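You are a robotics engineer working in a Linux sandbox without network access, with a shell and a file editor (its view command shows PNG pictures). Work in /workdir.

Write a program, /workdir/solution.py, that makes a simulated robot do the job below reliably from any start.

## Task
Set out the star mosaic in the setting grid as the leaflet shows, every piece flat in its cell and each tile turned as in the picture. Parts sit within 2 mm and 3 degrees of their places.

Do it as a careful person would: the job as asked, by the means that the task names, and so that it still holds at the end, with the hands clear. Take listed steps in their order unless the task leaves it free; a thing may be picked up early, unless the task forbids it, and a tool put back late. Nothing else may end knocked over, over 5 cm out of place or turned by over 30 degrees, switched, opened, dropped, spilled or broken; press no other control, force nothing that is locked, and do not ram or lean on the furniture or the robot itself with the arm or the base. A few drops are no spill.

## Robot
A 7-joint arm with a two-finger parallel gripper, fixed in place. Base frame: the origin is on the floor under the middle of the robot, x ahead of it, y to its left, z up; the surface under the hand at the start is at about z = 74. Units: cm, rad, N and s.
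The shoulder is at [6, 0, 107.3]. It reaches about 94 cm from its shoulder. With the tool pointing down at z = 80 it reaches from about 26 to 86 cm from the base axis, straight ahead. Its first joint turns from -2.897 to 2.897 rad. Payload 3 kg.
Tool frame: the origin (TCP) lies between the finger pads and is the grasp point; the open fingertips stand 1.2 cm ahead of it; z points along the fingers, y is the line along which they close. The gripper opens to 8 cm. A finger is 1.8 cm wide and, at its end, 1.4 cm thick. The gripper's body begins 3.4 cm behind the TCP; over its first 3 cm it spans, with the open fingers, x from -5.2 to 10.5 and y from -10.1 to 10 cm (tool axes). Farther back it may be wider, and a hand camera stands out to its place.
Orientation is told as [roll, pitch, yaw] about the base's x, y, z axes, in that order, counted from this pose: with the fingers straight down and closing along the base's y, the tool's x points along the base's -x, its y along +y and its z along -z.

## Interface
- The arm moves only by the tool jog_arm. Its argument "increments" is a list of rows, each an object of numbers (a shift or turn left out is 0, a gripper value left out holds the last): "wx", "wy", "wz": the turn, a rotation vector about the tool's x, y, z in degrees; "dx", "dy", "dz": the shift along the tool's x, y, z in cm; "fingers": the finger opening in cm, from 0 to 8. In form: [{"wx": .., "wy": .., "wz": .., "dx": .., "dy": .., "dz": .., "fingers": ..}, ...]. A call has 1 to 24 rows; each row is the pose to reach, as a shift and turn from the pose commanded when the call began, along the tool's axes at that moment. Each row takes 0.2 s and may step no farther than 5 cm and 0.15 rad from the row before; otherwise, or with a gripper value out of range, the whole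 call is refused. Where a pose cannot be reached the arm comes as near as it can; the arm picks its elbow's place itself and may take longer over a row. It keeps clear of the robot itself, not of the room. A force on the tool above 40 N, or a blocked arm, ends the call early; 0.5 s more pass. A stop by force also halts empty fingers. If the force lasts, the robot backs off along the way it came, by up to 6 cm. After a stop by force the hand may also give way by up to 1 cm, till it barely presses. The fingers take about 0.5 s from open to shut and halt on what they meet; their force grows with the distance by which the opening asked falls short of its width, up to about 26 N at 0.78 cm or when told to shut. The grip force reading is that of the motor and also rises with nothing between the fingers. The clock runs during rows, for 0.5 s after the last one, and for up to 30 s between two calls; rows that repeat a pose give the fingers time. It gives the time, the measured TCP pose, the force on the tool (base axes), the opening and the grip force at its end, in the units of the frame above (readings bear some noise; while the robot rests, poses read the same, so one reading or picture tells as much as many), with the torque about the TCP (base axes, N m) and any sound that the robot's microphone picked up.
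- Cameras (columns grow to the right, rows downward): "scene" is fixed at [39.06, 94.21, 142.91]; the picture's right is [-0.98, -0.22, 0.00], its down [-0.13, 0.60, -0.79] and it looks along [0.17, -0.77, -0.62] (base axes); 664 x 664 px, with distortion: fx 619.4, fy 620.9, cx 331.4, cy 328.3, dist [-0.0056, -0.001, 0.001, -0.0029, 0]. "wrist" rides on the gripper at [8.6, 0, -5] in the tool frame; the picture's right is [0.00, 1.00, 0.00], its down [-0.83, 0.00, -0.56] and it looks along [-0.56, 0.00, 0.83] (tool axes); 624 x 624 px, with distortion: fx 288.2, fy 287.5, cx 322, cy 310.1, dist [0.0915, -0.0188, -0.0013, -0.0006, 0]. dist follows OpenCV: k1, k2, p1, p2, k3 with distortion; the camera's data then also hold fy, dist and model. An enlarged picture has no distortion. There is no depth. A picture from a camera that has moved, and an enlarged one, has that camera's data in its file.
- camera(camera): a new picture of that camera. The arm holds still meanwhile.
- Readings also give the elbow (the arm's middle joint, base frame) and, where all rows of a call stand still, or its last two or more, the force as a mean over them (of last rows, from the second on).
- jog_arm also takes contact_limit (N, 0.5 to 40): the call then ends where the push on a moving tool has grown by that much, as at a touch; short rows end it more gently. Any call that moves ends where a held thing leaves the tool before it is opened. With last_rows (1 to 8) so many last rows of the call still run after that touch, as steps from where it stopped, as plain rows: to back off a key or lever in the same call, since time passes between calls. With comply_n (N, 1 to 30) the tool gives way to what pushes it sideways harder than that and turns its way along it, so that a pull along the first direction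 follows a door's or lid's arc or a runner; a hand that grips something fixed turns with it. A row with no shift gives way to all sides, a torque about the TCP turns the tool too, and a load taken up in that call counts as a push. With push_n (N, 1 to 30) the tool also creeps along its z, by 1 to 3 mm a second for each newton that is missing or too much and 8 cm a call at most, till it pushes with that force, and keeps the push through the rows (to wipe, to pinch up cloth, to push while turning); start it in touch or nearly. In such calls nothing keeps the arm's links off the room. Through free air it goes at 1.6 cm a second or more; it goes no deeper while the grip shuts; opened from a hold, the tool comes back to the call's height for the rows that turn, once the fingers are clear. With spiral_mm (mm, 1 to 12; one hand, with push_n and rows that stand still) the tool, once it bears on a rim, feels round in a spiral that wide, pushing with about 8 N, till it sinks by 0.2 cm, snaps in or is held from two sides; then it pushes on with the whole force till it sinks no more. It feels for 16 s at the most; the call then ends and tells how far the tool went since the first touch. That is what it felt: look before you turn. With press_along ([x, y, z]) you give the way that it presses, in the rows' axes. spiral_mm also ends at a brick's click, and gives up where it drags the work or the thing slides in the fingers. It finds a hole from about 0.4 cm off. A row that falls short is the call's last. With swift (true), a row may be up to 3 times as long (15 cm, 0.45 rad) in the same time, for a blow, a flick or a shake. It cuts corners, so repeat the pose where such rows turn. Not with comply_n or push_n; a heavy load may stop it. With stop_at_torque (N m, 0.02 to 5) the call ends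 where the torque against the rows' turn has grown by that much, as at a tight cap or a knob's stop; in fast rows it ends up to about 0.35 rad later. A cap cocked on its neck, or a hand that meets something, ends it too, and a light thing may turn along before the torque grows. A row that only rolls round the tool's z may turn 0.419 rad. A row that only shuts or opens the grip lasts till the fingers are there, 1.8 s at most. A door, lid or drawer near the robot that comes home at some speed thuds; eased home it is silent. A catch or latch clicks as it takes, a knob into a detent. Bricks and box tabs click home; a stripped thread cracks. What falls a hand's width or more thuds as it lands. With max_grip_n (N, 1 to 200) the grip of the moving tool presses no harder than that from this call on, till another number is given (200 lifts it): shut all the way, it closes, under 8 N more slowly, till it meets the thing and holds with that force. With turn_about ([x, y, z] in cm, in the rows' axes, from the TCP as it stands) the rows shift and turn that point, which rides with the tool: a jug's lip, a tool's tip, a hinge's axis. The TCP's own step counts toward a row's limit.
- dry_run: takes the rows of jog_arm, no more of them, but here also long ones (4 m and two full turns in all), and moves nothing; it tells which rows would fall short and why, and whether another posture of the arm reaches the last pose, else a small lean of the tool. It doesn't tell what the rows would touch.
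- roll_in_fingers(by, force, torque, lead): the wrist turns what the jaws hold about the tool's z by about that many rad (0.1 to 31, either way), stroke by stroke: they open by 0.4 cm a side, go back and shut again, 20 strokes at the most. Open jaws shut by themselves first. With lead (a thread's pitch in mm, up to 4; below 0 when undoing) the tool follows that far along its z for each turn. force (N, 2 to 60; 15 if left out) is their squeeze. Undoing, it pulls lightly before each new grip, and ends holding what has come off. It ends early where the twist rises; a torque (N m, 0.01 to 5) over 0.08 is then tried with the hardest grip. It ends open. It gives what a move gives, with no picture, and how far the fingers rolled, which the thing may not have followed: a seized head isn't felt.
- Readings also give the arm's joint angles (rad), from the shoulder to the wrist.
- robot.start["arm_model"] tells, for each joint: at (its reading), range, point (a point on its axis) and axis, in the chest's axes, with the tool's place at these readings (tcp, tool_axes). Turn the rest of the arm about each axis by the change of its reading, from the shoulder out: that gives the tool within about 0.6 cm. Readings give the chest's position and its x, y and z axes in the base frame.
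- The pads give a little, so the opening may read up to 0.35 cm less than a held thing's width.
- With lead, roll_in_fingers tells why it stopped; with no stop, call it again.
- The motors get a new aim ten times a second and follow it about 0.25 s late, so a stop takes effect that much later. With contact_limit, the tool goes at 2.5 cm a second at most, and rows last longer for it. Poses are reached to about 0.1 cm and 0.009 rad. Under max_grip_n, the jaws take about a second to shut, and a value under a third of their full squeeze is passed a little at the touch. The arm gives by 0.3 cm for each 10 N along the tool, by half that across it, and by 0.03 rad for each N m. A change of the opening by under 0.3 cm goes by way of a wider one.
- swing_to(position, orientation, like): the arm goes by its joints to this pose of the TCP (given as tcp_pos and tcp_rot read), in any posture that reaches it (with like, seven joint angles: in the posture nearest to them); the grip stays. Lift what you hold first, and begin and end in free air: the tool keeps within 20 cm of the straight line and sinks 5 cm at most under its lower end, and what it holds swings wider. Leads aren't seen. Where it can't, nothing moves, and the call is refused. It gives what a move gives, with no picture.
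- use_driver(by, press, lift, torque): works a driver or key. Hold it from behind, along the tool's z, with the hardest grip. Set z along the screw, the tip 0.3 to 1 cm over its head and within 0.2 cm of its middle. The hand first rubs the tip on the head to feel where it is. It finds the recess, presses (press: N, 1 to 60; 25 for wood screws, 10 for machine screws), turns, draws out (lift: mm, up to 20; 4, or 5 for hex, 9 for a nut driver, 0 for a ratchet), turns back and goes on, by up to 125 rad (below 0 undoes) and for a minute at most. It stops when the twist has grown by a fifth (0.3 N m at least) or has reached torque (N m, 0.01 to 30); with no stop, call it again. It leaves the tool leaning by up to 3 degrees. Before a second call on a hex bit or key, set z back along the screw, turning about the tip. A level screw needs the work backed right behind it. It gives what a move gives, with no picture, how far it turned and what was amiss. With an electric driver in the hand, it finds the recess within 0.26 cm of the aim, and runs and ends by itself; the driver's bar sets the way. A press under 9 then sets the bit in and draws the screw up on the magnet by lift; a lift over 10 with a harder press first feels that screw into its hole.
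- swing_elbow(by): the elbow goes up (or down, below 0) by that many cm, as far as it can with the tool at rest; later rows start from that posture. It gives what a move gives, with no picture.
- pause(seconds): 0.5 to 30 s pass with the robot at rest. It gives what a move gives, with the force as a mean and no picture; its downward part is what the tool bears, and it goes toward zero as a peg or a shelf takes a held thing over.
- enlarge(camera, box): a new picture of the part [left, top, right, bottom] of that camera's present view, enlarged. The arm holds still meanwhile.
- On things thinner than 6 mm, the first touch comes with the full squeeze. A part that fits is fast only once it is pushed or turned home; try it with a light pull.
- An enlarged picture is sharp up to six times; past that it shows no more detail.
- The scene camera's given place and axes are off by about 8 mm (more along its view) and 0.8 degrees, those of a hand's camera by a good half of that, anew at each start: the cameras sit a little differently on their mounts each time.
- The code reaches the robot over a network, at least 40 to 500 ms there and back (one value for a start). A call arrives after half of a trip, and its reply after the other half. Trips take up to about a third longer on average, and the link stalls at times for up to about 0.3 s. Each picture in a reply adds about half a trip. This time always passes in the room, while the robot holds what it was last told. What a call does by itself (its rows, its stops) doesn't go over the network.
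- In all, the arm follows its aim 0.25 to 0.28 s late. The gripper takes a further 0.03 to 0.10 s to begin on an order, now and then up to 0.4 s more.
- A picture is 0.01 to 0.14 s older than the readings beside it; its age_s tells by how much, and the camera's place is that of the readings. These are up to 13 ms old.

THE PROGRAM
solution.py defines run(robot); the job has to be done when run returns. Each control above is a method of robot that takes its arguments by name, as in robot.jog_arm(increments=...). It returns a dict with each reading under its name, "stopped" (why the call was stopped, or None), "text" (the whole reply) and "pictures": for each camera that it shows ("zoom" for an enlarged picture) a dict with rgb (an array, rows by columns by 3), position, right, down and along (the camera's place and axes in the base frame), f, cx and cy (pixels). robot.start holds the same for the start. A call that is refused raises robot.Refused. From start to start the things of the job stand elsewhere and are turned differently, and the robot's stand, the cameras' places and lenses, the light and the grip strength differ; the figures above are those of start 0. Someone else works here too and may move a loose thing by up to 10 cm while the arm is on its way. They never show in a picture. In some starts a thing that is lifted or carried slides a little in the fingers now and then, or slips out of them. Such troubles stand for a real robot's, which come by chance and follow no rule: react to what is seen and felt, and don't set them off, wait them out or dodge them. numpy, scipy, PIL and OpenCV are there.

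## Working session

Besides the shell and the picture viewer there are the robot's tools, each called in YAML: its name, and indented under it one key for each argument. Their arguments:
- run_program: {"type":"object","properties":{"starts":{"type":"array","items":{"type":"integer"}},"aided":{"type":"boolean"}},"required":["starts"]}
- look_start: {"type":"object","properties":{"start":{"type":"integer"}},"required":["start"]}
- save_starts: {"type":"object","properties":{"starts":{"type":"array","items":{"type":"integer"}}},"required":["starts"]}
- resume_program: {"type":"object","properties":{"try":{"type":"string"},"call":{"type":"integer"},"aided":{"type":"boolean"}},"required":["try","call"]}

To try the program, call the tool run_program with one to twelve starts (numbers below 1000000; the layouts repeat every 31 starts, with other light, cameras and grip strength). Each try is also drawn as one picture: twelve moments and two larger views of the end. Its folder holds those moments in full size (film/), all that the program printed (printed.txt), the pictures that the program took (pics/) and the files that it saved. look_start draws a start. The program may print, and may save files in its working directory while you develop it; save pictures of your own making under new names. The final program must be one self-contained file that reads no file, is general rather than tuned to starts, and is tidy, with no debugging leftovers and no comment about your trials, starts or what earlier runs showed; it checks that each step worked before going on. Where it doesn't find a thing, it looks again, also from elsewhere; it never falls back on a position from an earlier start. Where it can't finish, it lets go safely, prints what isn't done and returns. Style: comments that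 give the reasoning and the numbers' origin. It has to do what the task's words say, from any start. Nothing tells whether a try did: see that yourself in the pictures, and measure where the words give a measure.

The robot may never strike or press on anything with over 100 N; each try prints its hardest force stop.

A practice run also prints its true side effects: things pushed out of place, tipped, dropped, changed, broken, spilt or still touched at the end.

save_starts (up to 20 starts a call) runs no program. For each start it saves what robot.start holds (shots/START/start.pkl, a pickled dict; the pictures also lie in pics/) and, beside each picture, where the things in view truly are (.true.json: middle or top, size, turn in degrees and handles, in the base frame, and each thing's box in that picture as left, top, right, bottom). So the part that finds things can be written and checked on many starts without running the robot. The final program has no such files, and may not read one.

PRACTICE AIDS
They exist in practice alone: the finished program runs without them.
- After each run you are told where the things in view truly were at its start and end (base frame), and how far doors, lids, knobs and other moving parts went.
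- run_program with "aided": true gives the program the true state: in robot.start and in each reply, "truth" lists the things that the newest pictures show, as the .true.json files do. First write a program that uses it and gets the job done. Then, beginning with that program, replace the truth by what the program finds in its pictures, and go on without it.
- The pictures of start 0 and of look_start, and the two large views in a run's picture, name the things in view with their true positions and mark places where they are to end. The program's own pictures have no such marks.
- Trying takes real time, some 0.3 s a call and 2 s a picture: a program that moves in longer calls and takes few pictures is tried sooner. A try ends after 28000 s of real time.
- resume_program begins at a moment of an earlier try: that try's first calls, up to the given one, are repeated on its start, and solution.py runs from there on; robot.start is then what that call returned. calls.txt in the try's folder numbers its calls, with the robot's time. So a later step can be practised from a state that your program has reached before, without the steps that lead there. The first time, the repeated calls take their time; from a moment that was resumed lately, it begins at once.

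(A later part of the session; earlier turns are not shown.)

```bash
cd /workdir && sed -n 1010,1480p solution.py
```

```text
        fits = [fit for fit in fits if fit.score > 0.5 and tilt_of(fit.pose) < 0.5
                and can_rest(fit.pose) and (kind != "strip" or looks_black(view, fit.pose))]
        if not fits:
            return Piece(kind, rough.pose)
        best = likeliest(fits)
        # One picture tells depth poorly. What lies under the piece tells it better.
        settled = settle(best)
        agrees = settled.score > best.score - 0.03 and abs((settled.pose - best.pose)[2, 3]) < 0.45
        return settled if agrees else best

    def scan(self, view, centre, half, on_grid=False):
        """Brings the loose pieces round a point up to date with a view. Returns those seen."""
        frame = flat((*centre[:2], self.table + THICK), yaw_of(self.grid))

        def in_view(piece):
            top = piece.points(1.2)
            top = top[top[:, 2] >= np.median(top[:, 2])]
            sight = view.camera[:3, 3] - piece.pose[:3, 3]
            return (np.all(np.abs((inverse(frame) @ piece.pose)[:2, 3]) < np.subtract(half, 2))
                    and sight[2] > 0.45 * np.linalg.norm(sight)
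                    and view.sample(view.project(top)[None])[1].mean() > 0.85)

        kinds = [kind for kind in HALF if len(self.seated_of(kind)) < COUNTS[kind]]
        finds = [find for find in spot_pieces(view, frame, half, kinds)
                 if not self.over_grid(find.pose[:3, 3], 0)]
        if on_grid:
            for piece in self.seated_of("strip"):
                view.hide(piece.points(2.0))   # black on black shows no edges
            finds += spot_pieces(view, raised(self.grid, RIB + THICK), GRID_HALF + 8, kinds)
        # Glare may hide a known piece's colours, but hardly its edges.
        known = [piece for piece in self.loose if in_view(piece)]
        finds = distinct([find for find in finds
                          if not self.is_seated(find, view) and not self.in_channel(find, view)])
        new = [self.measure(view, find) for find in finds
               if in_view(find) and not any(same_piece(find, piece, 0.4) for piece in known)]
        fits = [self.measure(view, piece) for piece in known]
        fits += [fit for fit in new if not self.in_channel(fit, view)]
        fits = distinct([fit for fit in fits if fit.score > 0.5 and not self.is_seated(fit, view)])
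        # A strip's middle lies between 0.5 (on the table) and 2.3 high (on the tiles).
        self.hints += [Piece("strip", slid_to(find.pose, view.camera, self.table + 1.4), find.score)
                       for find in finds
                       if find.kind == "strip" and not any(overlap(find, fit) for fit in fits)]
        for fit in fits:
            fit.failures = max([old.failures for old in self.loose_of(fit.kind)
                                if overlap(old, fit)], default=0)
        others = [old for old in self.loose if not any(overlap(old, fit) for fit in fits)]
        self.loose = fits + others
        for piece in set(others) & set(known):
            piece.doubts += is_near(piece, view) and not self.pieces_on(piece)
        self.loose = [piece for piece in self.loose if self.is_credible(piece)]
        return fits

    def is_seated(self, find, view):
        """Whether a find is a seated piece. To one eye that may seem to lie higher than it does."""
        lowered = Piece(find.kind, slid_to(find.pose, view.camera, self.grid[2, 3] + THICK))
        return any(same_piece(lowered, piece, 0.6) for piece in self.seated.values())

    def in_channel(self, find, view):
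        """Whether a find lies along a strip's channel, which in shadow looks the same if empty."""
        lowered = slid_to(find.pose, view.camera, self.grid[2, 3] + THICK)
        offsets = (inverse(slot.pose) @ lowered for slot in mosaic(self.grid)
                   if slot.kind == find.kind == "strip")
        return any(np.all(np.abs((*offset[:2, 3], offset[1, 0])) < (3.5, 1.1, 0.07))
                   for offset in offsets)


# ---------------------------------------------------------------- choosing grasps

# The hand meets a piece at the pose tool, its fingers open to gap, and takes it to the pose
# goal. The deed is to "set" it in its slot, or to "carry" or "slide" it to a handier spot.
Plan = namedtuple("Plan", "deed piece tool gap goal")

HOVER = 5.5       # from this high a tile and its neighbours are in view
PRESS_GAP = 0.5   # nearly shut: the fingertips press as one without squeezing each other
# How deep the fingertips grip. Resting on the neighbours they then hold a piece level with
# the ribs' tops. The lesser depth gets hold of a piece that sits between ribs.
PINCHES = (0.6, 0.38)


def width_of(piece):
    return 2 * HALF[piece.kind][1]


def quarters_of(piece):
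    return (0, 2) if piece.kind == "strip" else range(4)


def grasp_pose(piece, quarter, offset, depth, share=1.0):
    """The tool across a piece, with this share of its tilt. The depth counts on the lower side.

    The hand camera is on the side of negative offsets.
    """
    spot = piece.pose @ flat((0, 0, 0), quarter * np.pi / 2) @ pose((offset, 0, 0))
    frame = part_way(levelled(spot), spot, share)
    drop = HALF[piece.kind][1] * abs(frame[:3, 2] @ spot[:3, 1])
    return frame @ upright((0, 0, TIP - depth - drop), 0)


def tool_at_goal(plan):
    return plan.goal @ inverse(plan.piece.pose) @ plan.tool


def ranked(entries):
    """The items of (cost, item) pairs, cheapest first."""
    return [item for _, item in sorted(entries, key=lambda entry: entry[0])]


def pressing_pose(piece, way, lean, yaw):
    """The tool leaning this way, its lowest fingertip edge on the near side of a piece's top."""
    tool = pose(turn=lean * level_way(way - np.pi / 2)) @ upright((0, 0, 0), yaw)
    tips = place_points(tool, fingertips(PRESS_GAP))
    lowest = tips[tips[:, 2] < tips[:, 2].min() + 0.05].mean(0)
    # The spot is 1.1 inside a tile's edge, and on a strip's middle line.
    near = -level_way(way) @ piece.pose[:3, :3] * ((3, 0, 0) if piece.kind == "strip" else 1.3)
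    return pose(place_points(piece.pose, near) - lowest) @ tool


def level_way(angle):
    return np.array([np.cos(angle), np.sin(angle), 0.0])


class Planner:
    """Finds moves that the arm reaches and that leave room for fingers and hand."""

    def __init__(self, arm, bench, camera):
        self.arm, self.bench = arm, bench
        # A strip is held with one end right under the camera: only there is that end's outline
        # sharp, and 0.8 farther out it would leave the picture.
        self.strip_offset = camera[0, 3] + 0.1 - HALF["strip"][0]

    def hand_cost(self, tool, skip=()):
        """Infinite where the hand can't be; more than 0 where its body comes near something."""
        room = self.bench.room([tool], BODY, 0.3, skip)[0] if self.arm.reaches(tool) else -1
        return np.inf if room < 0 else max(0.0, 2 - room)

    def way_cost(self, start, end):
        turn = self.arm.wrist_turn(start) - self.arm.wrist_turn(end)
        return 0.03 * apart(start, end) + 0.5 * abs(turn)

    def spare_over(self, where):
        return self.arm.spare_reach(upright(raised(where, TIP)[:3, 3], 0))

    def lookout(self, piece):
        """An upright pose that shows a piece whole; a strip from the side, with both its ends.

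        Glare may hide a piece, so each doubt brings another side and a greater height.
        """
        lack = max(0.0, 2 - self.spare_over(piece.pose))
        height = HOVER + 3 * (piece.kind == "strip") + 2 * piece.doubts + lack
        at = piece.pose[:3, 3] - lack * level_way(self.arm.bearing(piece.pose)) + (0, 0, height)
        options = []
        for quarter, rise in itertools.product(quarters_of(piece), (0, 4, 8)):
            tool = raised(upright(at, yaw_of(piece.pose) + (quarter + 1) * np.pi / 2), rise)
            way = self.way_cost(self.arm.aim, tool)
            # The camera looks ahead, to a piece beyond reach, where the hand isn't turned.
            cost = rise + lack * (1 - np.cos(self.arm.wrist_turn(tool))) / 2
            cost += self.hand_cost(tool) + (abs(way - 1) if piece.doubts else way)
            # From here the hand may have to come straight down to feel the piece.
            options.append((cost + 3 * np.isinf(self.hand_cost(raised(tool, TIP - height - rise))),
                            tool))
        return ranked(options)[0]

    def grasps(self, piece, offsets, depths=PINCHES, shares=(1.0,)):
        """All workable grasps at these offsets from a piece's middle, as (cost, tool, gap)."""
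        if self.bench.pieces_on(piece):
            return
        # Play, margin and cost. Every third time a tight fit is left out, so a slide gets its turn.
        fits = [(1.2, 0.3, 0)] + [(0.8, 0.15, 2)] * (piece.failures % 3 < 2)
        choices = itertools.product(quarters_of(piece), offsets, depths, shares)
        for quarter, offset, depth, share in choices:
            tool = grasp_pose(piece, quarter, offset, depth, share)
            cost = self.hand_cost(tool) + 2 * self.way_cost(self.arm.aim, tool)
            if np.isinf(cost) or not self.arm.reaches(raised(tool, HOVER)):
                continue
            # After each failure another side of the piece is favoured.
            cost += piece.failures * (3 + 2 * ((quarter + piece.failures) % 2))
            cost += 2 * abs(offset) / HALF[piece.kind][0] - 15 * depth - 4 * share
            for play, margin, tight in fits:
                gap = width_of(piece) + play
                if self.bench.room([tool], fingertips(gap), margin, [piece])[0] > 0.04:
                    yield cost + tight, tool, gap
                    break

    def direct(self, pieces, slot):
        """The best plan that takes one of these pieces straight to a slot, or None."""
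        # Over the far channel the hand may have to lean away from the leaflet: 0.05 gains 0.5 cm.
        goals = [(slot.pose @ flat((0, 0, 0), turn * np.pi / 2) @ pose(turn=(lean, 0, 0)), lean)
                 for turn in SAME_TURNS[slot.kind]
                 for lean in ((0, -0.05, 0.05, -0.1, 0.1) if slot.kind == "strip" else (0,))]
        plans = []
        for piece in pieces:
            grasps = self.grasps(piece, (self.strip_offset if piece.kind == "strip" else 0.0,))
            for (cost, tool, gap), (goal, lean) in itertools.product(grasps, goals):
                plan = Plan("set", piece, tool, gap, goal)
                end = tool_at_goal(plan)
                # With no neighbour under the fingers the piece goes right down.
                held_up = -min(0, *self.bench.room([end], fingertips(width_of(piece)), 0, [piece]))
                cost += self.hand_cost(raised(end, held_up), [piece]) + self.way_cost(tool, end)
                if np.isfinite(cost):
                    plans.append((cost + 1.5 * (held_up > 0.2) + 40 * abs(lean), plan))
        return next(iter(ranked(plans)), None)

    def first_passable(self, plans, lift):
        """The first of these plans whose way the robot itself finds within reach, or None."""
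        for plan in itertools.islice(plans, 12):
            end = tool_at_goal(plan)
            if self.arm.can_pass([raised(plan.tool, HOVER), plan.tool, raised(end, lift), end]):
                return plan
        return None

    def carry(self, pieces):
        """The best plan that carries one of these pieces to a handier spot, or None."""
        grasps = []
        for piece in pieces:
            # The whole width of the fingers stays on the piece.
            offsets = np.linspace(-1, 1, 7) * (HALF[piece.kind][0] - 1.0)
            depths, shares = PINCHES, (1.0,)
            if not self.bench.lies_flat(piece):
                # It may leave room only for a shallow pinch, or for a more upright hand.
                depths, shares = (*PINCHES, 0.25), (1.0, 0.6, 0.3, 0.0)
            for cost, tool, gap in self.grasps(piece, offsets, depths, shares):
                grasps.append((cost, (piece, tool, gap)))
        plans = (Plan("carry", piece, tool, gap, goal) for piece, tool, gap in ranked(grasps)[:12]
                 for goal in self.goals(piece, tool))
        return self.first_passable(plans, 3)

    def goals(self, piece, tool):
        """The best few spots, with finger room all round, for a piece that is held like this."""
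        bench, held, goals = self.bench, inverse(piece.pose) @ tool, []
        for turn in (0.0, -0.4, 0.4, -0.8, 0.8, -1.57, 1.57):
            yaw = yaw_of(piece.pose) + turn
            patch = Piece(piece.kind, flat((0, 0, 0), yaw)).points(2.0)
            covered = bench.surface(bench.spots[:, None] + patch, 2.6, [piece]) > bench.table
            for spot in bench.spots[~covered.any(1)]:
                goal = flat(spot, yaw)
                spare = self.spare_over(goal)
                if spare > 2 and apart(goal, piece.pose) > 3:
                    # The outer 12 cm of the reach are kept free for pieces that are slid in.
                    cost = self.way_cost(tool, goal @ held) + abs(turn) + 0.3 * max(0, 12 - spare)
                    goals.append((cost, goal))
        fitting = (goal for goal in ranked(goals) if self.hand_cost(goal @ held, [piece]) < np.inf)
        return itertools.islice(fitting, 0, 12, 4)

    def grips_at(self, piece, where):
        """For each grip of a piece lying here: its cost and the loose pieces in its way."""
        bench, tips = self.bench, fingertips(width_of(piece) + 1.2)
        there, lack = Piece(piece.kind, where), 2 * max(0.0, 2.5 - self.spare_over(where))
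        # With no grip at all as yet, the next slide should at least have a free way.
        yield lack + 8 + 1.5 * bench.way_past_grid(there.points()), set()
        for quarter in quarters_of(piece):
            tool = grasp_pose(there, quarter, 0, PINCHES[1])
            if self.arm.reaches(tool) and bench.room([tool], tips, 0.6, bench.loose)[0] > 0:
                crowd = bench.pieces_at(place_points(tool, tips), 0.6)
                yield lack + self.hand_cost(tool, bench.loose), crowd

    def slide_goal(self, piece):
        """Where to slide a piece so that it can be gripped, and which pieces must go first."""
        bench, points, on_it = self.bench, piece.points(0.8), self.bench.pieces_on(piece)
        # What is close by already does not bar a slide away from it.
        points = points[bench.surface(points, 0.5, [piece]) <= bench.table]
        places = [(-1.0, piece.pose, on_it)]
        for angle in yaw_of(piece.pose) + np.arange(24 * bench.lies_flat(piece)) * np.pi / 12:
            in_way = on_it
            for distance in range(1, SLIDE + 1):
                shift = distance * level_way(angle)
                goal = pose(shift) @ piece.pose
                # It stays near the known part of the table, or at least heads for it.
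                strays = bench.off_spots(goal) > max(4, bench.off_spots(piece.pose) - distance / 2)
                if strays or np.any(bench.surface(points + shift, 0.5, bench.loose) > bench.table):
                    break
                in_way = in_way | bench.pieces_at(points + shift, 0.5)
                # A strip follows best along its length.
                across = abs(shift @ piece.pose[:3, 1]) * (piece.kind == "strip")
                places.append((0.1 * distance + 0.3 * across, goal, in_way))
        options = []
        for cost, goal, in_way in places:
            for grip_cost, crowd in self.grips_at(piece, goal):
                first = (in_way | crowd) - {piece}
                options.append((cost + grip_cost + 1.5 * len(first), (goal, first)))
        return ranked(options)[0]

    def fetch(self, pieces):
        """A plan that makes one of these pieces handier, or else one that is in their way."""
        considered = set()
        while pieces:
            goals = {piece: self.slide_goal(piece) for piece in pieces}
            free = [(piece, goal) for piece, (goal, first) in goals.items()
                    if not first and goal is not piece.pose]
            plan = self.slide(free) or self.carry(pieces)
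            if plan:
                return plan
            considered.update(pieces)
            pieces = [piece for piece in self.bench.loose if piece not in considered
                      and any(piece in first for _, first in goals.values())]
        return None

    def slide(self, moves):
        """The best plan that slides one of these pieces to its goal, or None.

        Fingertips that press on its top take a piece along, however the hand is turned,
        and a hand that leans outwards reaches 10 cm farther than an upright one.
        """
        # Flat fingertips may jerk as they drag, so they always press with an edge. Beyond a lean
        # of 0.8 the arm's wrist would come within 3 cm of the pieces.
        leans, asides = np.arange(0.2, 0.81, 0.1), (0, -0.3, 0.3, -0.6, 0.6)
        turns, plans = np.arange(-1.6, 3.3, 0.4), []
        for (piece, goal), lean, aside, turn in itertools.product(moves, leans, asides, turns):
            bearing = self.arm.bearing(piece.pose)
            tool = pressing_pose(piece, bearing + aside, lean, bearing + turn)
            plan = Plan("slide", piece, tool, PRESS_GAP, goal)
            cost = (2 * self.way_cost(self.arm.aim, tool) + 3 * lean + abs(aside)
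                    + 2 * max(0, 1.5 - self.arm.spare_reach(tool))
                    + piece.failures * (3 + np.sin(2 * turn + 2 * piece.failures)))
            for station in (tool, tool_at_goal(plan), raised(tool, HOVER)):
                cost += self.hand_cost(station) if np.isfinite(cost) else 0
            if np.isfinite(cost):
                plans.append((cost, plan))
        return self.first_passable(ranked(plans), 0)

    def route(self, end, points, step):
        """Poses to end that keep points of the tool clear, drawing back or up if need be."""
        start, routes = self.arm.aim, []
        needed = min(0.8, *self.bench.room([start, end], points, 0.5)) - 0.05
        for back, up in ((0, 0), (0, 1.2), (3, 0), (7, 0), (7, 2), (12, 2), (12, 6), (18, 12)):
            shift = pose(-back * self.bench.grid[:3, 0] + (0, 0, up))
            stations = [start, shift @ start, shift @ end, end] if back or up else [start, end]
            poses = [p for a, b in zip(stations, stations[1:]) for p in self.arm.glide(a, b, step)]
            room = self.bench.room(poses, points, 0.5).min()
            if room >= needed:
                return poses
            routes.append((-room, poses))
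        return ranked(routes)[0]


# ---------------------------------------------------------------- the job

# Viewpoints in the grid's frame: x, y, height and yaw of the upright tool.
OVERVIEWS = ((-1, 0, 29, 0), (-13, 30, 29, 0), (-13, -30, 29, 0))
SCREW_VIEWS = ((-3, 5, 18, -1.4), (3, -4, 19, 1.57), (2, -3, 18, 2.9))
CLOSE_VIEWS = tuple((-RIM, RIM, 4, yaw) for yaw in (3.0, 1.5, 0.0, -1.2))
CARD_VIEWS = ((3, 2, 32, 0), (1, -6, 30, 0), (1, 8, 30, 0))
GRID_VIEWS = ((-5, 0, 14, 0), (0, -5, 14, 1.57), (0, 5, 14, -1.3), (3, 0, 16, 3.0))
SEARCH_VIEWS = ((-4, 36, 22, 1.2), (-22, 22, 22, 0.5), (-24, 0, 22, 0), (-22, -22, 22, -0.5),
                (-4, -36, 22, -1.2), (0, -20, 24, 2.4), (0, 22, 24, 3.0))
REST = (-16, 0, 28, 0)

ATTEMPTS = 24   # for one slot, fetching from afar included


class Job:
    def __init__(self, robot):
        self.robot, self.arm = robot, Arm(robot)
        self.mount, self.balance = np.eye(4), np.ones(3)
        self.bench = self.planner = None
        self.slots = []
        self.carried, self.held = None, None   # the piece in the fingers and its pose in the tool
        self.topple = 0   # for a strip held on its narrow side: which way to tip it, along y
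        # What one look after a setback misses, the next may show from another side.
        self.sides = itertools.cycle((0, 1.5, -1.3))

    # ---- looking

    def look(self):
        picture = self.robot.camera(camera="wrist")["pictures"]["wrist"]
        return self.prepare(View(picture, self.arm.gap))

    def prepare(self, view):
        """Applies what is known of the camera, and masks the hand and the leaflet."""
        view.correct(self.mount, self.balance)
        if self.bench:
            view.hide(self.bench.card_points())
        return view

    def look_from(self, frame, viewpoint):
        self.travel(frame @ upright(viewpoint[:3], viewpoint[3]), fingers=8)
        return self.look()

    def look_at(self, piece, lookout):
        """Looks at a loose piece from close by. Returns the pieces that were seen there."""
        self.travel(lookout, 8)
        # Doubts and failures tell only if the look does not renew the piece.
        piece.doubts += 1
        on_grid = self.bench.over_grid(piece.points(), 0).any()
        seen = self.bench.scan(self.look(), piece.pose[:3, 3], 16, on_grid)
        piece.failures += 1
        return seen

    # ---- getting ready

    def locate_grid(self):
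        """The grid's rough pose, its x pointing away from the robot."""
        floor = TABLE + PLATE
        pictures = self.robot.start["pictures"]
        views = [View(pictures["scene"]), self.prepare(View(pictures["wrist"], self.arm.gap))]
        bearings, yaws = [0.0, 0.8, -0.8, 1.6, -1.6], np.radians(np.arange(-44, 46, 2))
        while True:
            finds = (find_grid(view, flat((35, 0, floor)), (65, 95), yaws) for view in views)
            score, grid = max(finds, key=lambda find: find[0])
            if score > 0.35:
                off = yaw_of(grid) - self.arm.bearing(grid)
                return grid @ flat((0, 0, 0), -np.pi / 2 * np.round(off / (np.pi / 2)))
            if not bearings:
                raise Trouble("the setting grid was not found")
            views = [self.look_from(flat((0, 0, floor), bearings.pop(0)), (55, 0, 32, 0)),
                     View(self.robot.camera(camera="scene")["pictures"]["scene"])]

    def feel_floor(self, grid):
        """The grid's pose at the height felt in two of its cells."""
        heights = []
        for cell, above in (((-PITCH / 2, PITCH / 2), 2.2), ((PITCH / 2, -PITCH / 2), 0.9)):
            tool = grid @ upright((*cell, TIP), 0)
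            self.travel(raised(tool, 4), PRESS_GAP)
            heights.append(self.touch(tool, above, 2.5))
            self.arm.move(raised(self.arm.aim, 4))
            if heights[-1] is None:
                raise Setback("the grid was not felt where it was seen")
            grid = raised(grid, heights[-1] - tool[2, 3])
        if np.ptp(heights) > 0.12:
            raise Setback("two cells were felt at different heights")
        return raised(grid, np.mean(heights) - heights[-1])

    def set_up(self):
        """Calibrates the hand camera, feels the grid's height and finds the leaflet."""
        def refind(view, heights, span):
            yaws = np.radians(np.arange(-span, span + 0.1))
            finds = (find_grid(view, raised(grid, height), 20, yaws) for height in heights)
            return max(finds, key=lambda find: find[0])[1]

        grid = self.locate_grid()
        grid = refind(self.look_from(grid, (-6, 0, 26, 0)), np.arange(-3.6, 4, 0.6), 4)
        views = [self.look_from(grid, viewpoint) for viewpoint in (*OVERVIEWS, *SCREW_VIEWS)]
        # Till the mount is known, each view shows the grid a little elsewhere.
        grids = [raised(refind(view, np.arange(-1.2, 1.3, 0.6), 2), -0.3) for view in views]
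        mount, grid, _ = calibrate(views, sight_screws(views, grids, 0.7), grid)
        grey = np.median(Map(views[0], grid, 2 * PITCH, 2).rgb, (0, 1))
        self.balance = self.balance * GREY / grey

        # Raising the grid by some height and the camera on its mount alike changes no view.
        felt = self.feel_floor(grid)
        lowered = pose((0, 0, grid[2, 3] - felt[2, 3]))
        self.mount = inverse(STATED_MOUNT) @ lowered @ STATED_MOUNT @ mount
        # A screw seen from all sides, right under the fingers, fixes where it matters most.
        views += [self.look_from(felt, viewpoint) for viewpoint in CLOSE_VIEWS]
        sights = sight_screws([self.prepare(view) for view in views], [felt] * len(views), 0.4)
        self.mount, grid, errors = calibrate(views, sights, felt, felt[2, 3])
        if np.sum(errors < 0.8) < max(10, 0.6 * len(errors)):
            raise Setback("the hand camera could not be calibrated on the grid's screws")

        views = [self.prepare(view) for view in views]
        self.bench = Bench(grid, *self.locate_card(grid, views[0]))
        self.planner = Planner(self.arm, self.bench, STATED_MOUNT @ self.mount)
        self.slots = mosaic(grid)
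        for view in views[:len(OVERVIEWS)]:
            self.bench.scan(self.prepare(view), view.tool[:3, 3] + 7 * grid[:3, 0], (30, 32))
        self.survey(lambda: len(self.bench.loose) >= len(self.slots))
        self.bench.mark_spots()

    def locate_card(self, grid, first_view):
        table = raised(grid, 0.2 - PLATE)
        more = (self.look_from(grid, viewpoint) for viewpoint in CARD_VIEWS)
        for view in itertools.chain([first_view], more):
            card = find_card(view, table)
            if card:
                return raised(card[0], -0.2), card[1]
        raise Setback("the leaflet was not found")

    def survey(self, enough):
        """Looks over the table, and the grid too, till enough is found."""
        for viewpoint in (*SEARCH_VIEWS, *OVERVIEWS[1:], *GRID_VIEWS):
            if enough():
                break
```

```bash
cd /workdir && sed -n 1480,1960p solution.py
```

```text
                break
            view = self.look_from(self.bench.grid, viewpoint)
            self.bench.scan(view, view.tool[:3, 3], 32, on_grid=viewpoint in GRID_VIEWS)

    def search(self, kind):
        """Looks for a missing piece all over the table. A strip may have to be felt for."""
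        self.follow_hints(kind)
        self.survey(lambda: not self.bench.misses(kind))
        self.follow_hints(kind)
        for slot in self.slots:
            if slot.kind == kind == "strip" and self.bench.misses(kind):
                self.attempt(slot.name, self.seat, slot)
        self.search_under(kind)

    def follow_hints(self, kind):
        """Looks closely at what may be a fallen strip, and lifts it or else drags it free."""
        bench = self.bench
        for hint, step in itertools.product(distinct(bench.hints), (self.feel_for, self.drag_free)):
            explained = any(overlap(hint, piece) for piece in bench.loose_of(kind))
            if hint.kind == kind and bench.misses(kind) and not explained:
                bench.hints = []
                self.look_at(hint, self.planner.lookout(hint))
                fresh = [find for find in bench.hints if overlap(find, hint)]
                if fresh and bench.misses(kind):
                    self.attempt("a fallen strip", step, fresh[0])

    def search_under(self, kind):
        """Looks for a piece under the others, unless a loose one of its kind is known."""
        bench = self.bench
        others = sorted(bench.loose, key=lambda piece: piece.score)
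        while bench.misses(kind) and not bench.loose_of(kind):
            if not others:
                raise Trouble(f"no loose {kind} was found")
            # Only a close look tells that a piece lies on something, which may be the missing one.
            piece = others.pop(0)
            for seen in self.look_at(piece, self.planner.lookout(piece)):
                if not bench.lies_flat(seen) and not bench.over_grid(seen.points(), 0).any():
                    under = flat((*seen.pose[:2, 3], bench.table + THICK), yaw_of(seen.pose))
                    bench.loose.append(Piece(kind, under))

    # ---- moving

    def travel(self, target, fingers=None):
        """Goes through free air to a pose and comes to rest there."""
        points, step = np.vstack([BODY, fingertips(self.arm.gap), fingertips(fingers or 0)]), 4.5
        if self.carried:
            points, step = np.vstack([points, Piece(self.carried.kind, self.held).points(2.0)]), 2.5
        poses = (self.planner.route(target, points, step) if self.planner
                 else self.arm.glide(self.arm.aim, target, step))
        self.arm.follow(poses + [target] * 2, fingers)
        self.arm.take_bearings()

    def rise_to(self, height):
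        self.arm.move(raised(self.arm.aim, max(0.0, height - self.arm.aim[2, 3])), 1.5)

    def touch(self, tool, above, below):
        """The TCP's height where the fingertips meet something near a pose, or None."""
        self.arm.move(raised(tool, above), fingers=PRESS_GAP)
        return self.arm.tool[2, 3] if self.arm.feel(raised(tool, -below)) else None

    # ---- handling a piece

    def slide(self, plan):
        piece = plan.piece
        height = self.touch(plan.tool, 1.0, 0.5)
        # A piece that is felt too high time and again leans on something, and is dragged off it.
        if height is None or abs(height - plan.tool[2, 3]) > 0.4 and piece.failures < 2:
            raise Setback("the piece is not felt where it was seen")
        self.arm.drag((plan.goal - piece.pose)[:3, 3])
        piece.pose = plan.goal
        self.arm.move(raised(self.arm.aim, HOVER))
        self.arm.take_bearings()

    def pick(self, plan):
        arm, piece = self.arm, plan.piece
        arm.move(raised(plan.tool, 1.3), fingers=plan.gap)
        target = plan.tool
        for _ in range(3):
            if arm.feel(target, 4.0) and arm.tool[2, 3] > plan.tool[2, 3] + 0.25:
                raise Setback("a finger met something beside the piece")
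            error = arm.tool[:3, 3] - plan.tool[:3, 3]
            if abs(error[2]) < 0.12 and np.hypot(*error[:2]) < 0.25:
                break
            target = pose(-error) @ arm.aim
        arm.set_fingers(0)
        standing = piece.kind == "strip" and abs(arm.gap - THICK) < 0.25
        if abs(arm.gap - width_of(piece)) > 0.35 and not standing:
            arm.set_fingers(plan.gap)
            raise Setback("the fingers did not close on the piece's width")
        # A strip stands because it has rolled off the tiles, so its top faces away from them.
        self.topple = standing * np.copysign(1, (inverse(arm.aim) @ self.bench.grid)[1, 3])
        # The fingers centre the piece between them; along them it stays where it lay.
        error = (inverse(plan.tool) @ arm.tool)[:3, 3] * (1, 0, 1)
        self.carried, self.held = piece, pose(-error) @ inverse(plan.tool) @ piece.pose
        self.bench.loose.remove(piece)
        self.held = self.held @ pose((0, 0, standing * (THICK - width_of(piece))))
        # The piece is carried just clear of all others: what slips has not far to fall.
        lowest = Piece(piece.kind, arm.aim @ self.held).points()[:, 2].min()
        arm.move(raised(arm.aim, max(self.bench.grid[2, 3] + THICK + 1.3 - lowest, 1.5)), 1.0)
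        if standing:
            raise Setback("the strip stands on its narrow side")

    def held_width(self):
        return THICK if self.topple else width_of(self.carried)

    def let_go(self, play):
        """Opens by play more than the piece's width. Returns the piece where it was let go."""
        gap, piece, self.carried = self.held_width() + play, self.carried, None
        piece.pose = self.arm.tool @ self.held
        # Fingertips that rest on a neighbour could catch on its edge as they open.
        self.arm.follow([raised(self.arm.aim, 0.06)])
        self.arm.set_fingers(gap)
        return piece

    def has_slipped(self):
        return self.arm.gap < self.held_width() - 0.4

    def check_grip(self):
        """Measures how the piece sits in the fingers, for it may have slid."""
        view, kind = self.look(), self.carried.kind
        expected = view.tool @ self.held
        level = fit_piece(view, kind, expected, LYING, (0.3, 0.15, 0.1))
        shift, turn, _ = misfit(level.pose, expected, kind)
        if level.score > 0.6 and shift < 0.18 and turn < 0.04:
            # Both the look before the grasp and this one are good to about 0.06.
            self.held = inverse(view.tool) @ part_way(expected, level.pose, 0.5)
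            return
        slides = (pose((shift, 0, drop), (0, turn, 0)) for shift in (0, -0.7, 0.7)
                  for drop in (0, 0.25) for turn in (0, -0.15, 0.15))
        fit = max((fit_piece(view, kind, view.tool @ slide @ self.held, FREE) for slide in slides),
                  key=lambda fit: fit.score)
        sunk = fit_piece(view, kind, raised(expected, -0.2), SUNK)
        # One picture tells depth poorly, so the free fit has to be clearly the best.
        fit = ranked([(-level.score, level), (-sunk.score, sunk), (0.12 - fit.score, fit)])[0]
        # Glare may wash out a piece that the fingers still feel; the check in its cell tells then.
        if fit.score > 0.6:
            self.held = inverse(view.tool) @ fit.pose
        elif self.has_slipped():
            raise Setback("the piece is not in the fingers as expected")

    def lower_into(self, goal):
        """Lowers the carried piece till it stands between the ribs of its cell."""
        arm, kind = self.arm, self.carried.kind
        self.travel(raised(goal, THICK + 1.3) @ inverse(self.held))
        lag = np.zeros(3)
        for _ in range(4):
            self.check_grip()
            target = goal @ inverse(self.held)
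            if tilt_of(target) > 0.2:
                raise Setback("the piece has turned in the fingers")
            arm.move(pose(-lag) @ raised(target, THICK + 0.4), 1.0)
            # The fingertips stay 0.2 above the ribs, on whose sharp tops the force jumps.
            arm.feel(pose(-lag) @ raised(target, PINCHES[0] + RIB - THICK + 0.2))
            if self.has_slipped():
                raise Setback("the piece has slipped")
            offset = inverse(goal) @ arm.tool @ self.held
            worst = np.abs(offset[:2, 3]) + abs(yaw_of(offset)) * np.array(HALF[kind][::-1])
            if offset[2, 3] < RIB + 0.35 and worst.max() < 0.15:
                return
            lag = (arm.tool - arm.aim)[:3, 3] * (0.7, 0.7, 0)
            arm.move(raised(arm.aim, THICK + 0.4 - offset[2, 3]), 1.0)
        if offset[2, 3] > RIB + 0.45:
            raise Setback("the piece does not go down into its cell")
        arm.feel(raised(arm.aim, -THICK - 0.5))

    def put_down(self, goal):
        tool = goal @ inverse(self.held)
        self.travel(raised(tool, PLATE + THICK + 1.3))
        self.arm.move(raised(tool, 1.4), 1.0)
        self.arm.feel(raised(tool, -0.4))
        self.bench.loose.append(self.let_go(1.2))
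        if self.topple:
            # A finger crosses its 0.6 of the play and takes the top along its arc, till it tips.
            self.arm.feel(raised(self.arm.aim, 0.5) @ pose((0, self.topple * 1.7, 0)), 5.0)
        self.arm.move(raised(self.arm.aim, HOVER))

    def is_covered(self, plan):
        """Feels above a strip that shows poorly: it may stand, or a second one lie along it."""
        piece, upper = plan.piece, raised(plan.tool, PINCHES[0] + THICK)
        unsure = piece.kind == "strip" and piece.score < 0.8 and self.bench.lies_flat(piece)
        return unsure and self.touch(upper, 0.9, 0.4) is not None

    def feel_for(self, hint):
        """Feels how high a strip lies that has just been seen roughly, and takes it away."""
        planner, eye = self.planner, self.arm.tool @ STATED_MOUNT @ self.mount
        depth = hint.pose[2, 3] - self.bench.surface(hint.pose[:3, 3], 0) - 0.3
        tools = [grasp_pose(hint, quarter, 0, depth) for quarter in quarters_of(hint)]
        tools = ranked((planner.way_cost(self.arm.aim, tool), tool) for tool in tools
                       if np.isfinite(planner.hand_cost(tool)))
        if not tools:
            return
        self.travel(raised(tools[0], HOVER), PRESS_GAP)
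        height = self.touch(tools[0], 3.5, 0)
        if height:
            # The middle of what was seen lies 0.5 (lying) to 0.9 (standing) under the top.
            self.lift_off(Piece("strip", raised(slid_to(hint.pose, eye, height - TIP - 0.7), 0.7)))

    def drag_free(self, hint):
        """Drags a strip off the grid's edge, mostly along its length lest it roll over."""
        # Leaning or standing there, its top is about 1.9 high.
        piece = Piece("strip", raised(hint.pose, 0.5), failures=2)
        away = -np.copysign(1.5, (inverse(piece.pose) @ self.bench.grid)[1, 3])
        plan = self.planner.slide([(piece, piece.pose @ pose((way, away, 0))) for way in (-3, 3)])
        if plan:
            self.travel(raised(plan.tool, HOVER), plan.gap)
            self.slide(plan)

    def lift_off(self, piece):
        """Carries away a piece that has been felt rather than seen."""
        self.rise_to(piece.pose[2, 3] + HOVER)
        plan = self.planner.carry([piece])
        if not plan:
            raise Setback("a piece that was felt cannot be gripped")
        # Above its neighbours the fingers can open wide. As they shut they draw it straight.
        wide = width_of(piece) + 3.2
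        if self.bench.room([plan.tool], fingertips(wide), 0.3)[0] > 0.04:
            plan = plan._replace(gap=wide)
        self.travel(raised(plan.tool, HOVER), plan.gap)
        self.bench.loose.append(piece)
        self.pick(plan)
        self.put_down(plan.goal)

    def press_on(self, where, level):
        """Presses on the middle of a piece. Returns the height of its top, unless below level."""
        tool = upright(raised(where, TIP)[:3, 3], yaw_of(self.arm.aim @ DOWN))
        self.arm.move(raised(tool, 2.0), fingers=PRESS_GAP)
        height = self.touch(tool, 0.9, where[2, 3] - level + 0.8)
        return None if height is None or height - TIP < level - 0.3 else height - TIP

    def nudge(self, where, goal):
        """Slides the piece under the fingertips to its goal, then round a small circle there.

        Sunk by 0.15 the arm presses with 5 N more, and no longer once the piece has dropped.
        """
        way, turn = (goal - where)[:3, 3] * (1, 1, 0), wrap(4 * yaw_of(inverse(where) @ goal)) / 4
        pressing = raised(self.arm.aim, -0.15)
        slid = upright(pressing[:3, 3] + way, yaw_of(pressing @ DOWN) + turn)
        line = self.arm.glide(pressing, slid, 0.15, 0.02, eased=False)
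        angles = np.arctan2(way[1], way[0]) + np.linspace(0, 2 * np.pi, 13)
        circle = [pose(0.35 * level_way(angle)) @ slid for angle in angles]
        self.arm.follow([pressing] + line + circle)

    def seat(self, slot, piece=None):
        """Checks a piece by sight and by touch, and slides it home if it rides on a rib."""
        level = slot.pose[2, 3]
        for turn in range(4):
            if turn or not piece:
                piece = Piece(slot.kind, slot.pose, doubts=turn % 2)
            self.rise_to(piece.pose[2, 3] + 2.5)
            self.travel(self.planner.lookout(piece), 8)
            view = self.look()
            fit = find_at_cell(view, slot, piece.pose)
            if not fit:
                raise Setback("the piece is not seen at its cell")
            height = self.press_on(fit.pose, level)
            supposed = self.bench.pieces_at(fit.pose[:3, 3], 0.3)
            if not height:
                self.bench.forget(supposed)
                raise Setback("the piece is not felt at its cell")
            # With one edge on a rib its middle would be 0.25 higher. Far off the cell's middle
            # the fingertips may have felt a neighbour instead.
            offset = (inverse(slot.pose) @ fit.pose)[:2, 3]
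            if abs(height - level) < 0.12 and np.all(abs(offset) < 0.4 * np.array(HALF[slot.kind])):
                self.bench.seated[slot.name] = Piece(slot.kind, slot.pose)
                self.rise_to(level + HOVER)
                return
            top = raised(fit.pose, height - fit.pose[2, 3])
            askew = slot.kind == "strip" and find_askew(view, top)
            if height > level + 0.7 * THICK and (turn or askew):
                self.bench.forget(supposed)
                self.lift_off(askew or Piece(slot.kind, top))
                continue
            felt = fit_riding(view, slot, fit.pose, height)
            self.nudge((felt if felt.score > 0.45 else fit).pose, slot.pose)
            self.rise_to(level + HOVER)
        raise Setback("the piece does not settle into its cell")

    # ---- the steps

    def choose(self, slot):
        """The pieces that come in question for a slot, and the next plan if there is one."""
        bench = self.bench
        near = bench.pieces_at(Piece(slot.kind, slot.pose).points(1.0), 2.0)
        in_way = [piece for piece in near if bench.over_grid(piece.points(1.0), 0).any()]
        pieces = in_way or bench.loose_of(slot.kind)
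        if not pieces:
            raise Setback(f"no loose {slot.kind} is known")
        fitting = [piece for piece in pieces if piece.kind == slot.kind and len(in_way) < 2]
        return pieces, self.planner.direct(fitting, slot) or self.planner.fetch(pieces)

    def approach(self, slot):
        """Brings the hand over a piece for this slot. The plan rests on a fresh, close look."""
        bench, planner = self.bench, self.planner
        seen, checked = [], set()
        for looks in range(12):
            pieces, plan = self.choose(slot)
            # With no plan, a piece may have been moved or been seen where there is none.
            unchecked = [piece for piece in bench.loose
                         if piece not in checked and (piece in pieces or piece.score < 0.8)]
            if not plan and not unchecked:
                for piece in pieces:
                    piece.failures += 1
                raise Setback(f"no {pieces[0].kind} can be gripped")
            piece = plan.piece if plan else unchecked[0]
            # A tile that is to be set is measured from right above its grasp, as it is later
            # in the fingers. Any close look will do for moving a piece that lies flat.
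            to_set = plan and plan.deed == "set"
            from_hover = to_set and piece.kind != "strip" and not piece.doubts
            lookout = raised(plan.tool, HOVER) if from_hover else planner.lookout(piece)
            there = planner.way_cost(self.arm.aim, lookout) < 0.15
            fresh = piece in seen and (there or not to_set and bench.lies_flat(piece))
            if plan and (fresh or looks > 4 and piece in checked):
                if not (there and from_hover):
                    self.travel(raised(plan.tool, HOVER), plan.gap)
                return plan
            seen = self.look_at(piece, lookout)
            checked.update(seen)
        raise Setback("no piece stays where it was seen")

    def advance(self, slot):
        """Takes one step towards filling a slot."""
        bench = self.bench
        for piece in bench.loose:
            if same_piece(piece, slot, 3) and piece.failures % 4 < 2:
                # It has come to lie on its own cell. Sliding it home and lifting it take turns.
                piece.failures += 1
                self.seat(slot, piece)
                bench.forget([piece])
                return
        plan = self.approach(slot)
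        plan.piece.failures += 1
        if plan.deed == "slide":
            self.slide(plan)
        elif self.is_covered(plan):
            self.lift_off(Piece(plan.piece.kind, raised(plan.piece.pose, THICK)))
        elif plan.deed == "carry":
            self.pick(plan)
            self.put_down(plan.goal)
        else:
            self.pick(plan)
            self.set_in(slot, plan.goal)

    def set_in(self, slot, goal):
        try:
            self.lower_into(goal)
            self.let_go(0.6)
            self.seat(slot)
        except Setback:
            if apart(self.arm.aim, slot.pose) < 6:
                # A piece may lie in the cell all the same, and there it hardly shows.
                self.bench.loose.append(Piece(slot.kind, slot.pose, failures=1, doubts=1))
            raise

    def fill(self, slot):
        upset, self.bench.hints = False, []
        for _ in range(ATTEMPTS):
            try:
                if upset:
                    self.recover()
                    # A lost piece is looked for at once: unseen, it may lie in the others' way.
                    self.search(slot.kind)
                    upset = False
                if slot.name not in self.bench.seated:
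                    self.straighten_arm()
                    self.advance(slot)
            except Setback as setback:
                print(f"{slot.name}: {setback}")
                upset = True
            if slot.name in self.bench.seated:
                return
        raise Trouble(f"{slot.name} did not succeed")

    def attempt(self, name, step, subject):
        """Takes a step that may well fail. Returns whether it worked."""
        try:
            step(subject)
            return True
        except Setback as setback:
            print(f"{name}: {setback}")
            self.recover()
            return False

    def straighten_arm(self):
        if self.arm.is_twisted():
            rest = self.bench.grid @ upright(REST[:3], REST[3])
            self.travel(rest)
            self.arm.unwind(rest)

    def recover(self):
        """Frees the hand after a setback and looks at what lies under it."""
        arm, bench = self.arm, self.bench
        where = arm.aim[:3, 3]
        arm.follow([arm.aim])
        if self.carried and not self.has_slipped():
            self.set_aside()
        elif self.carried and arm.gap > PRESS_GAP:
            self.let_go(0.6)   # lifted by the edge that is still caught, it would turn over
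        self.carried = None
        self.rise_to(bench.table + 9)
        spot = flat((*where[:2], bench.table + 10))
        # From the near side the camera looks ahead, past the fingers.
        back = 3 + max(0, 3 - arm.spare_reach(spot @ DOWN))
        view = self.look_from(flat(spot[:3, 3], arm.bearing(spot)), (-back, 0, 0, next(self.sides)))
        bench.scan(view, where, 20, on_grid=bench.over_grid(where, 12))

    def set_aside(self):
        """Lays the carried piece on the table if there is a way, else on what is under it."""
        arm, piece = self.arm, self.carried
        self.rise_to(self.bench.grid[2, 3] + 2 * THICK + 2.5)
        piece.pose = arm.aim @ self.held
        goal = next(self.planner.goals(piece, arm.aim), None)
        if goal is None:
            arm.feel(raised(arm.aim, -6))
            self.bench.loose.append(self.let_go(0.8))
        else:
            self.put_down(goal)

    def doubtful_slots(self):
        """The slots in which no view of the whole grid shows the right piece."""
        def shows(view, slot):
            if slot.kind == "strip":
                return looks_black(view, slot.pose)
            fit = fit_piece(view, slot.kind, slot.pose, LYING, (0.3, 0.15, 0.1))
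            return fit.score > 0.5 and same_piece(fit, slot, 0.2)

        slots = self.slots
        for viewpoint in GRID_VIEWS:
            if slots:
                view = self.look_from(self.bench.grid, viewpoint)
                slots = [slot for slot in slots if not shows(view, slot)]
        return slots

    def work(self):
        for attempts_left in (2, 1, 0):
            try:
                self.set_up()
                break
            except Setback as setback:
                if not attempts_left:
                    raise
                print(f"Setting up anew: {setback}")
                self.rise_to(TABLE + 15)
        for _ in range(3):
            for slot in self.slots:
                if slot.name not in self.bench.seated:
                    self.fill(slot)
            for slot in self.doubtful_slots():
                if not self.attempt(slot.name, self.seat, slot):
                    del self.bench.seated[slot.name]
            if len(self.bench.seated) == len(self.slots):
                return
        raise Trouble("not all pieces stay in their cells")

    def withdraw(self):
        """Lays down whatever is still held and takes the hand clear."""
        if self.carried:
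            self.set_aside()
        self.rise_to(TABLE + 9)
        if self.bench:
            self.travel(self.bench.grid @ upright(REST[:3], REST[3]), fingers=8)


def run(robot):
    job = Job(robot)
    try:
        job.work()
        print("The mosaic is set out.")
    except Exception as trouble:   # whatever ends the work, the hand still has to let go safely
        left = [slot.name for slot in job.slots if slot.name not in job.bench.seated]
        print(f"Not done ({trouble!r}):", "; ".join(left) or "the whole mosaic")
    try:
        job.withdraw()
    except Setback as setback:
        print(f"The hand did not withdraw: {setback}")
```

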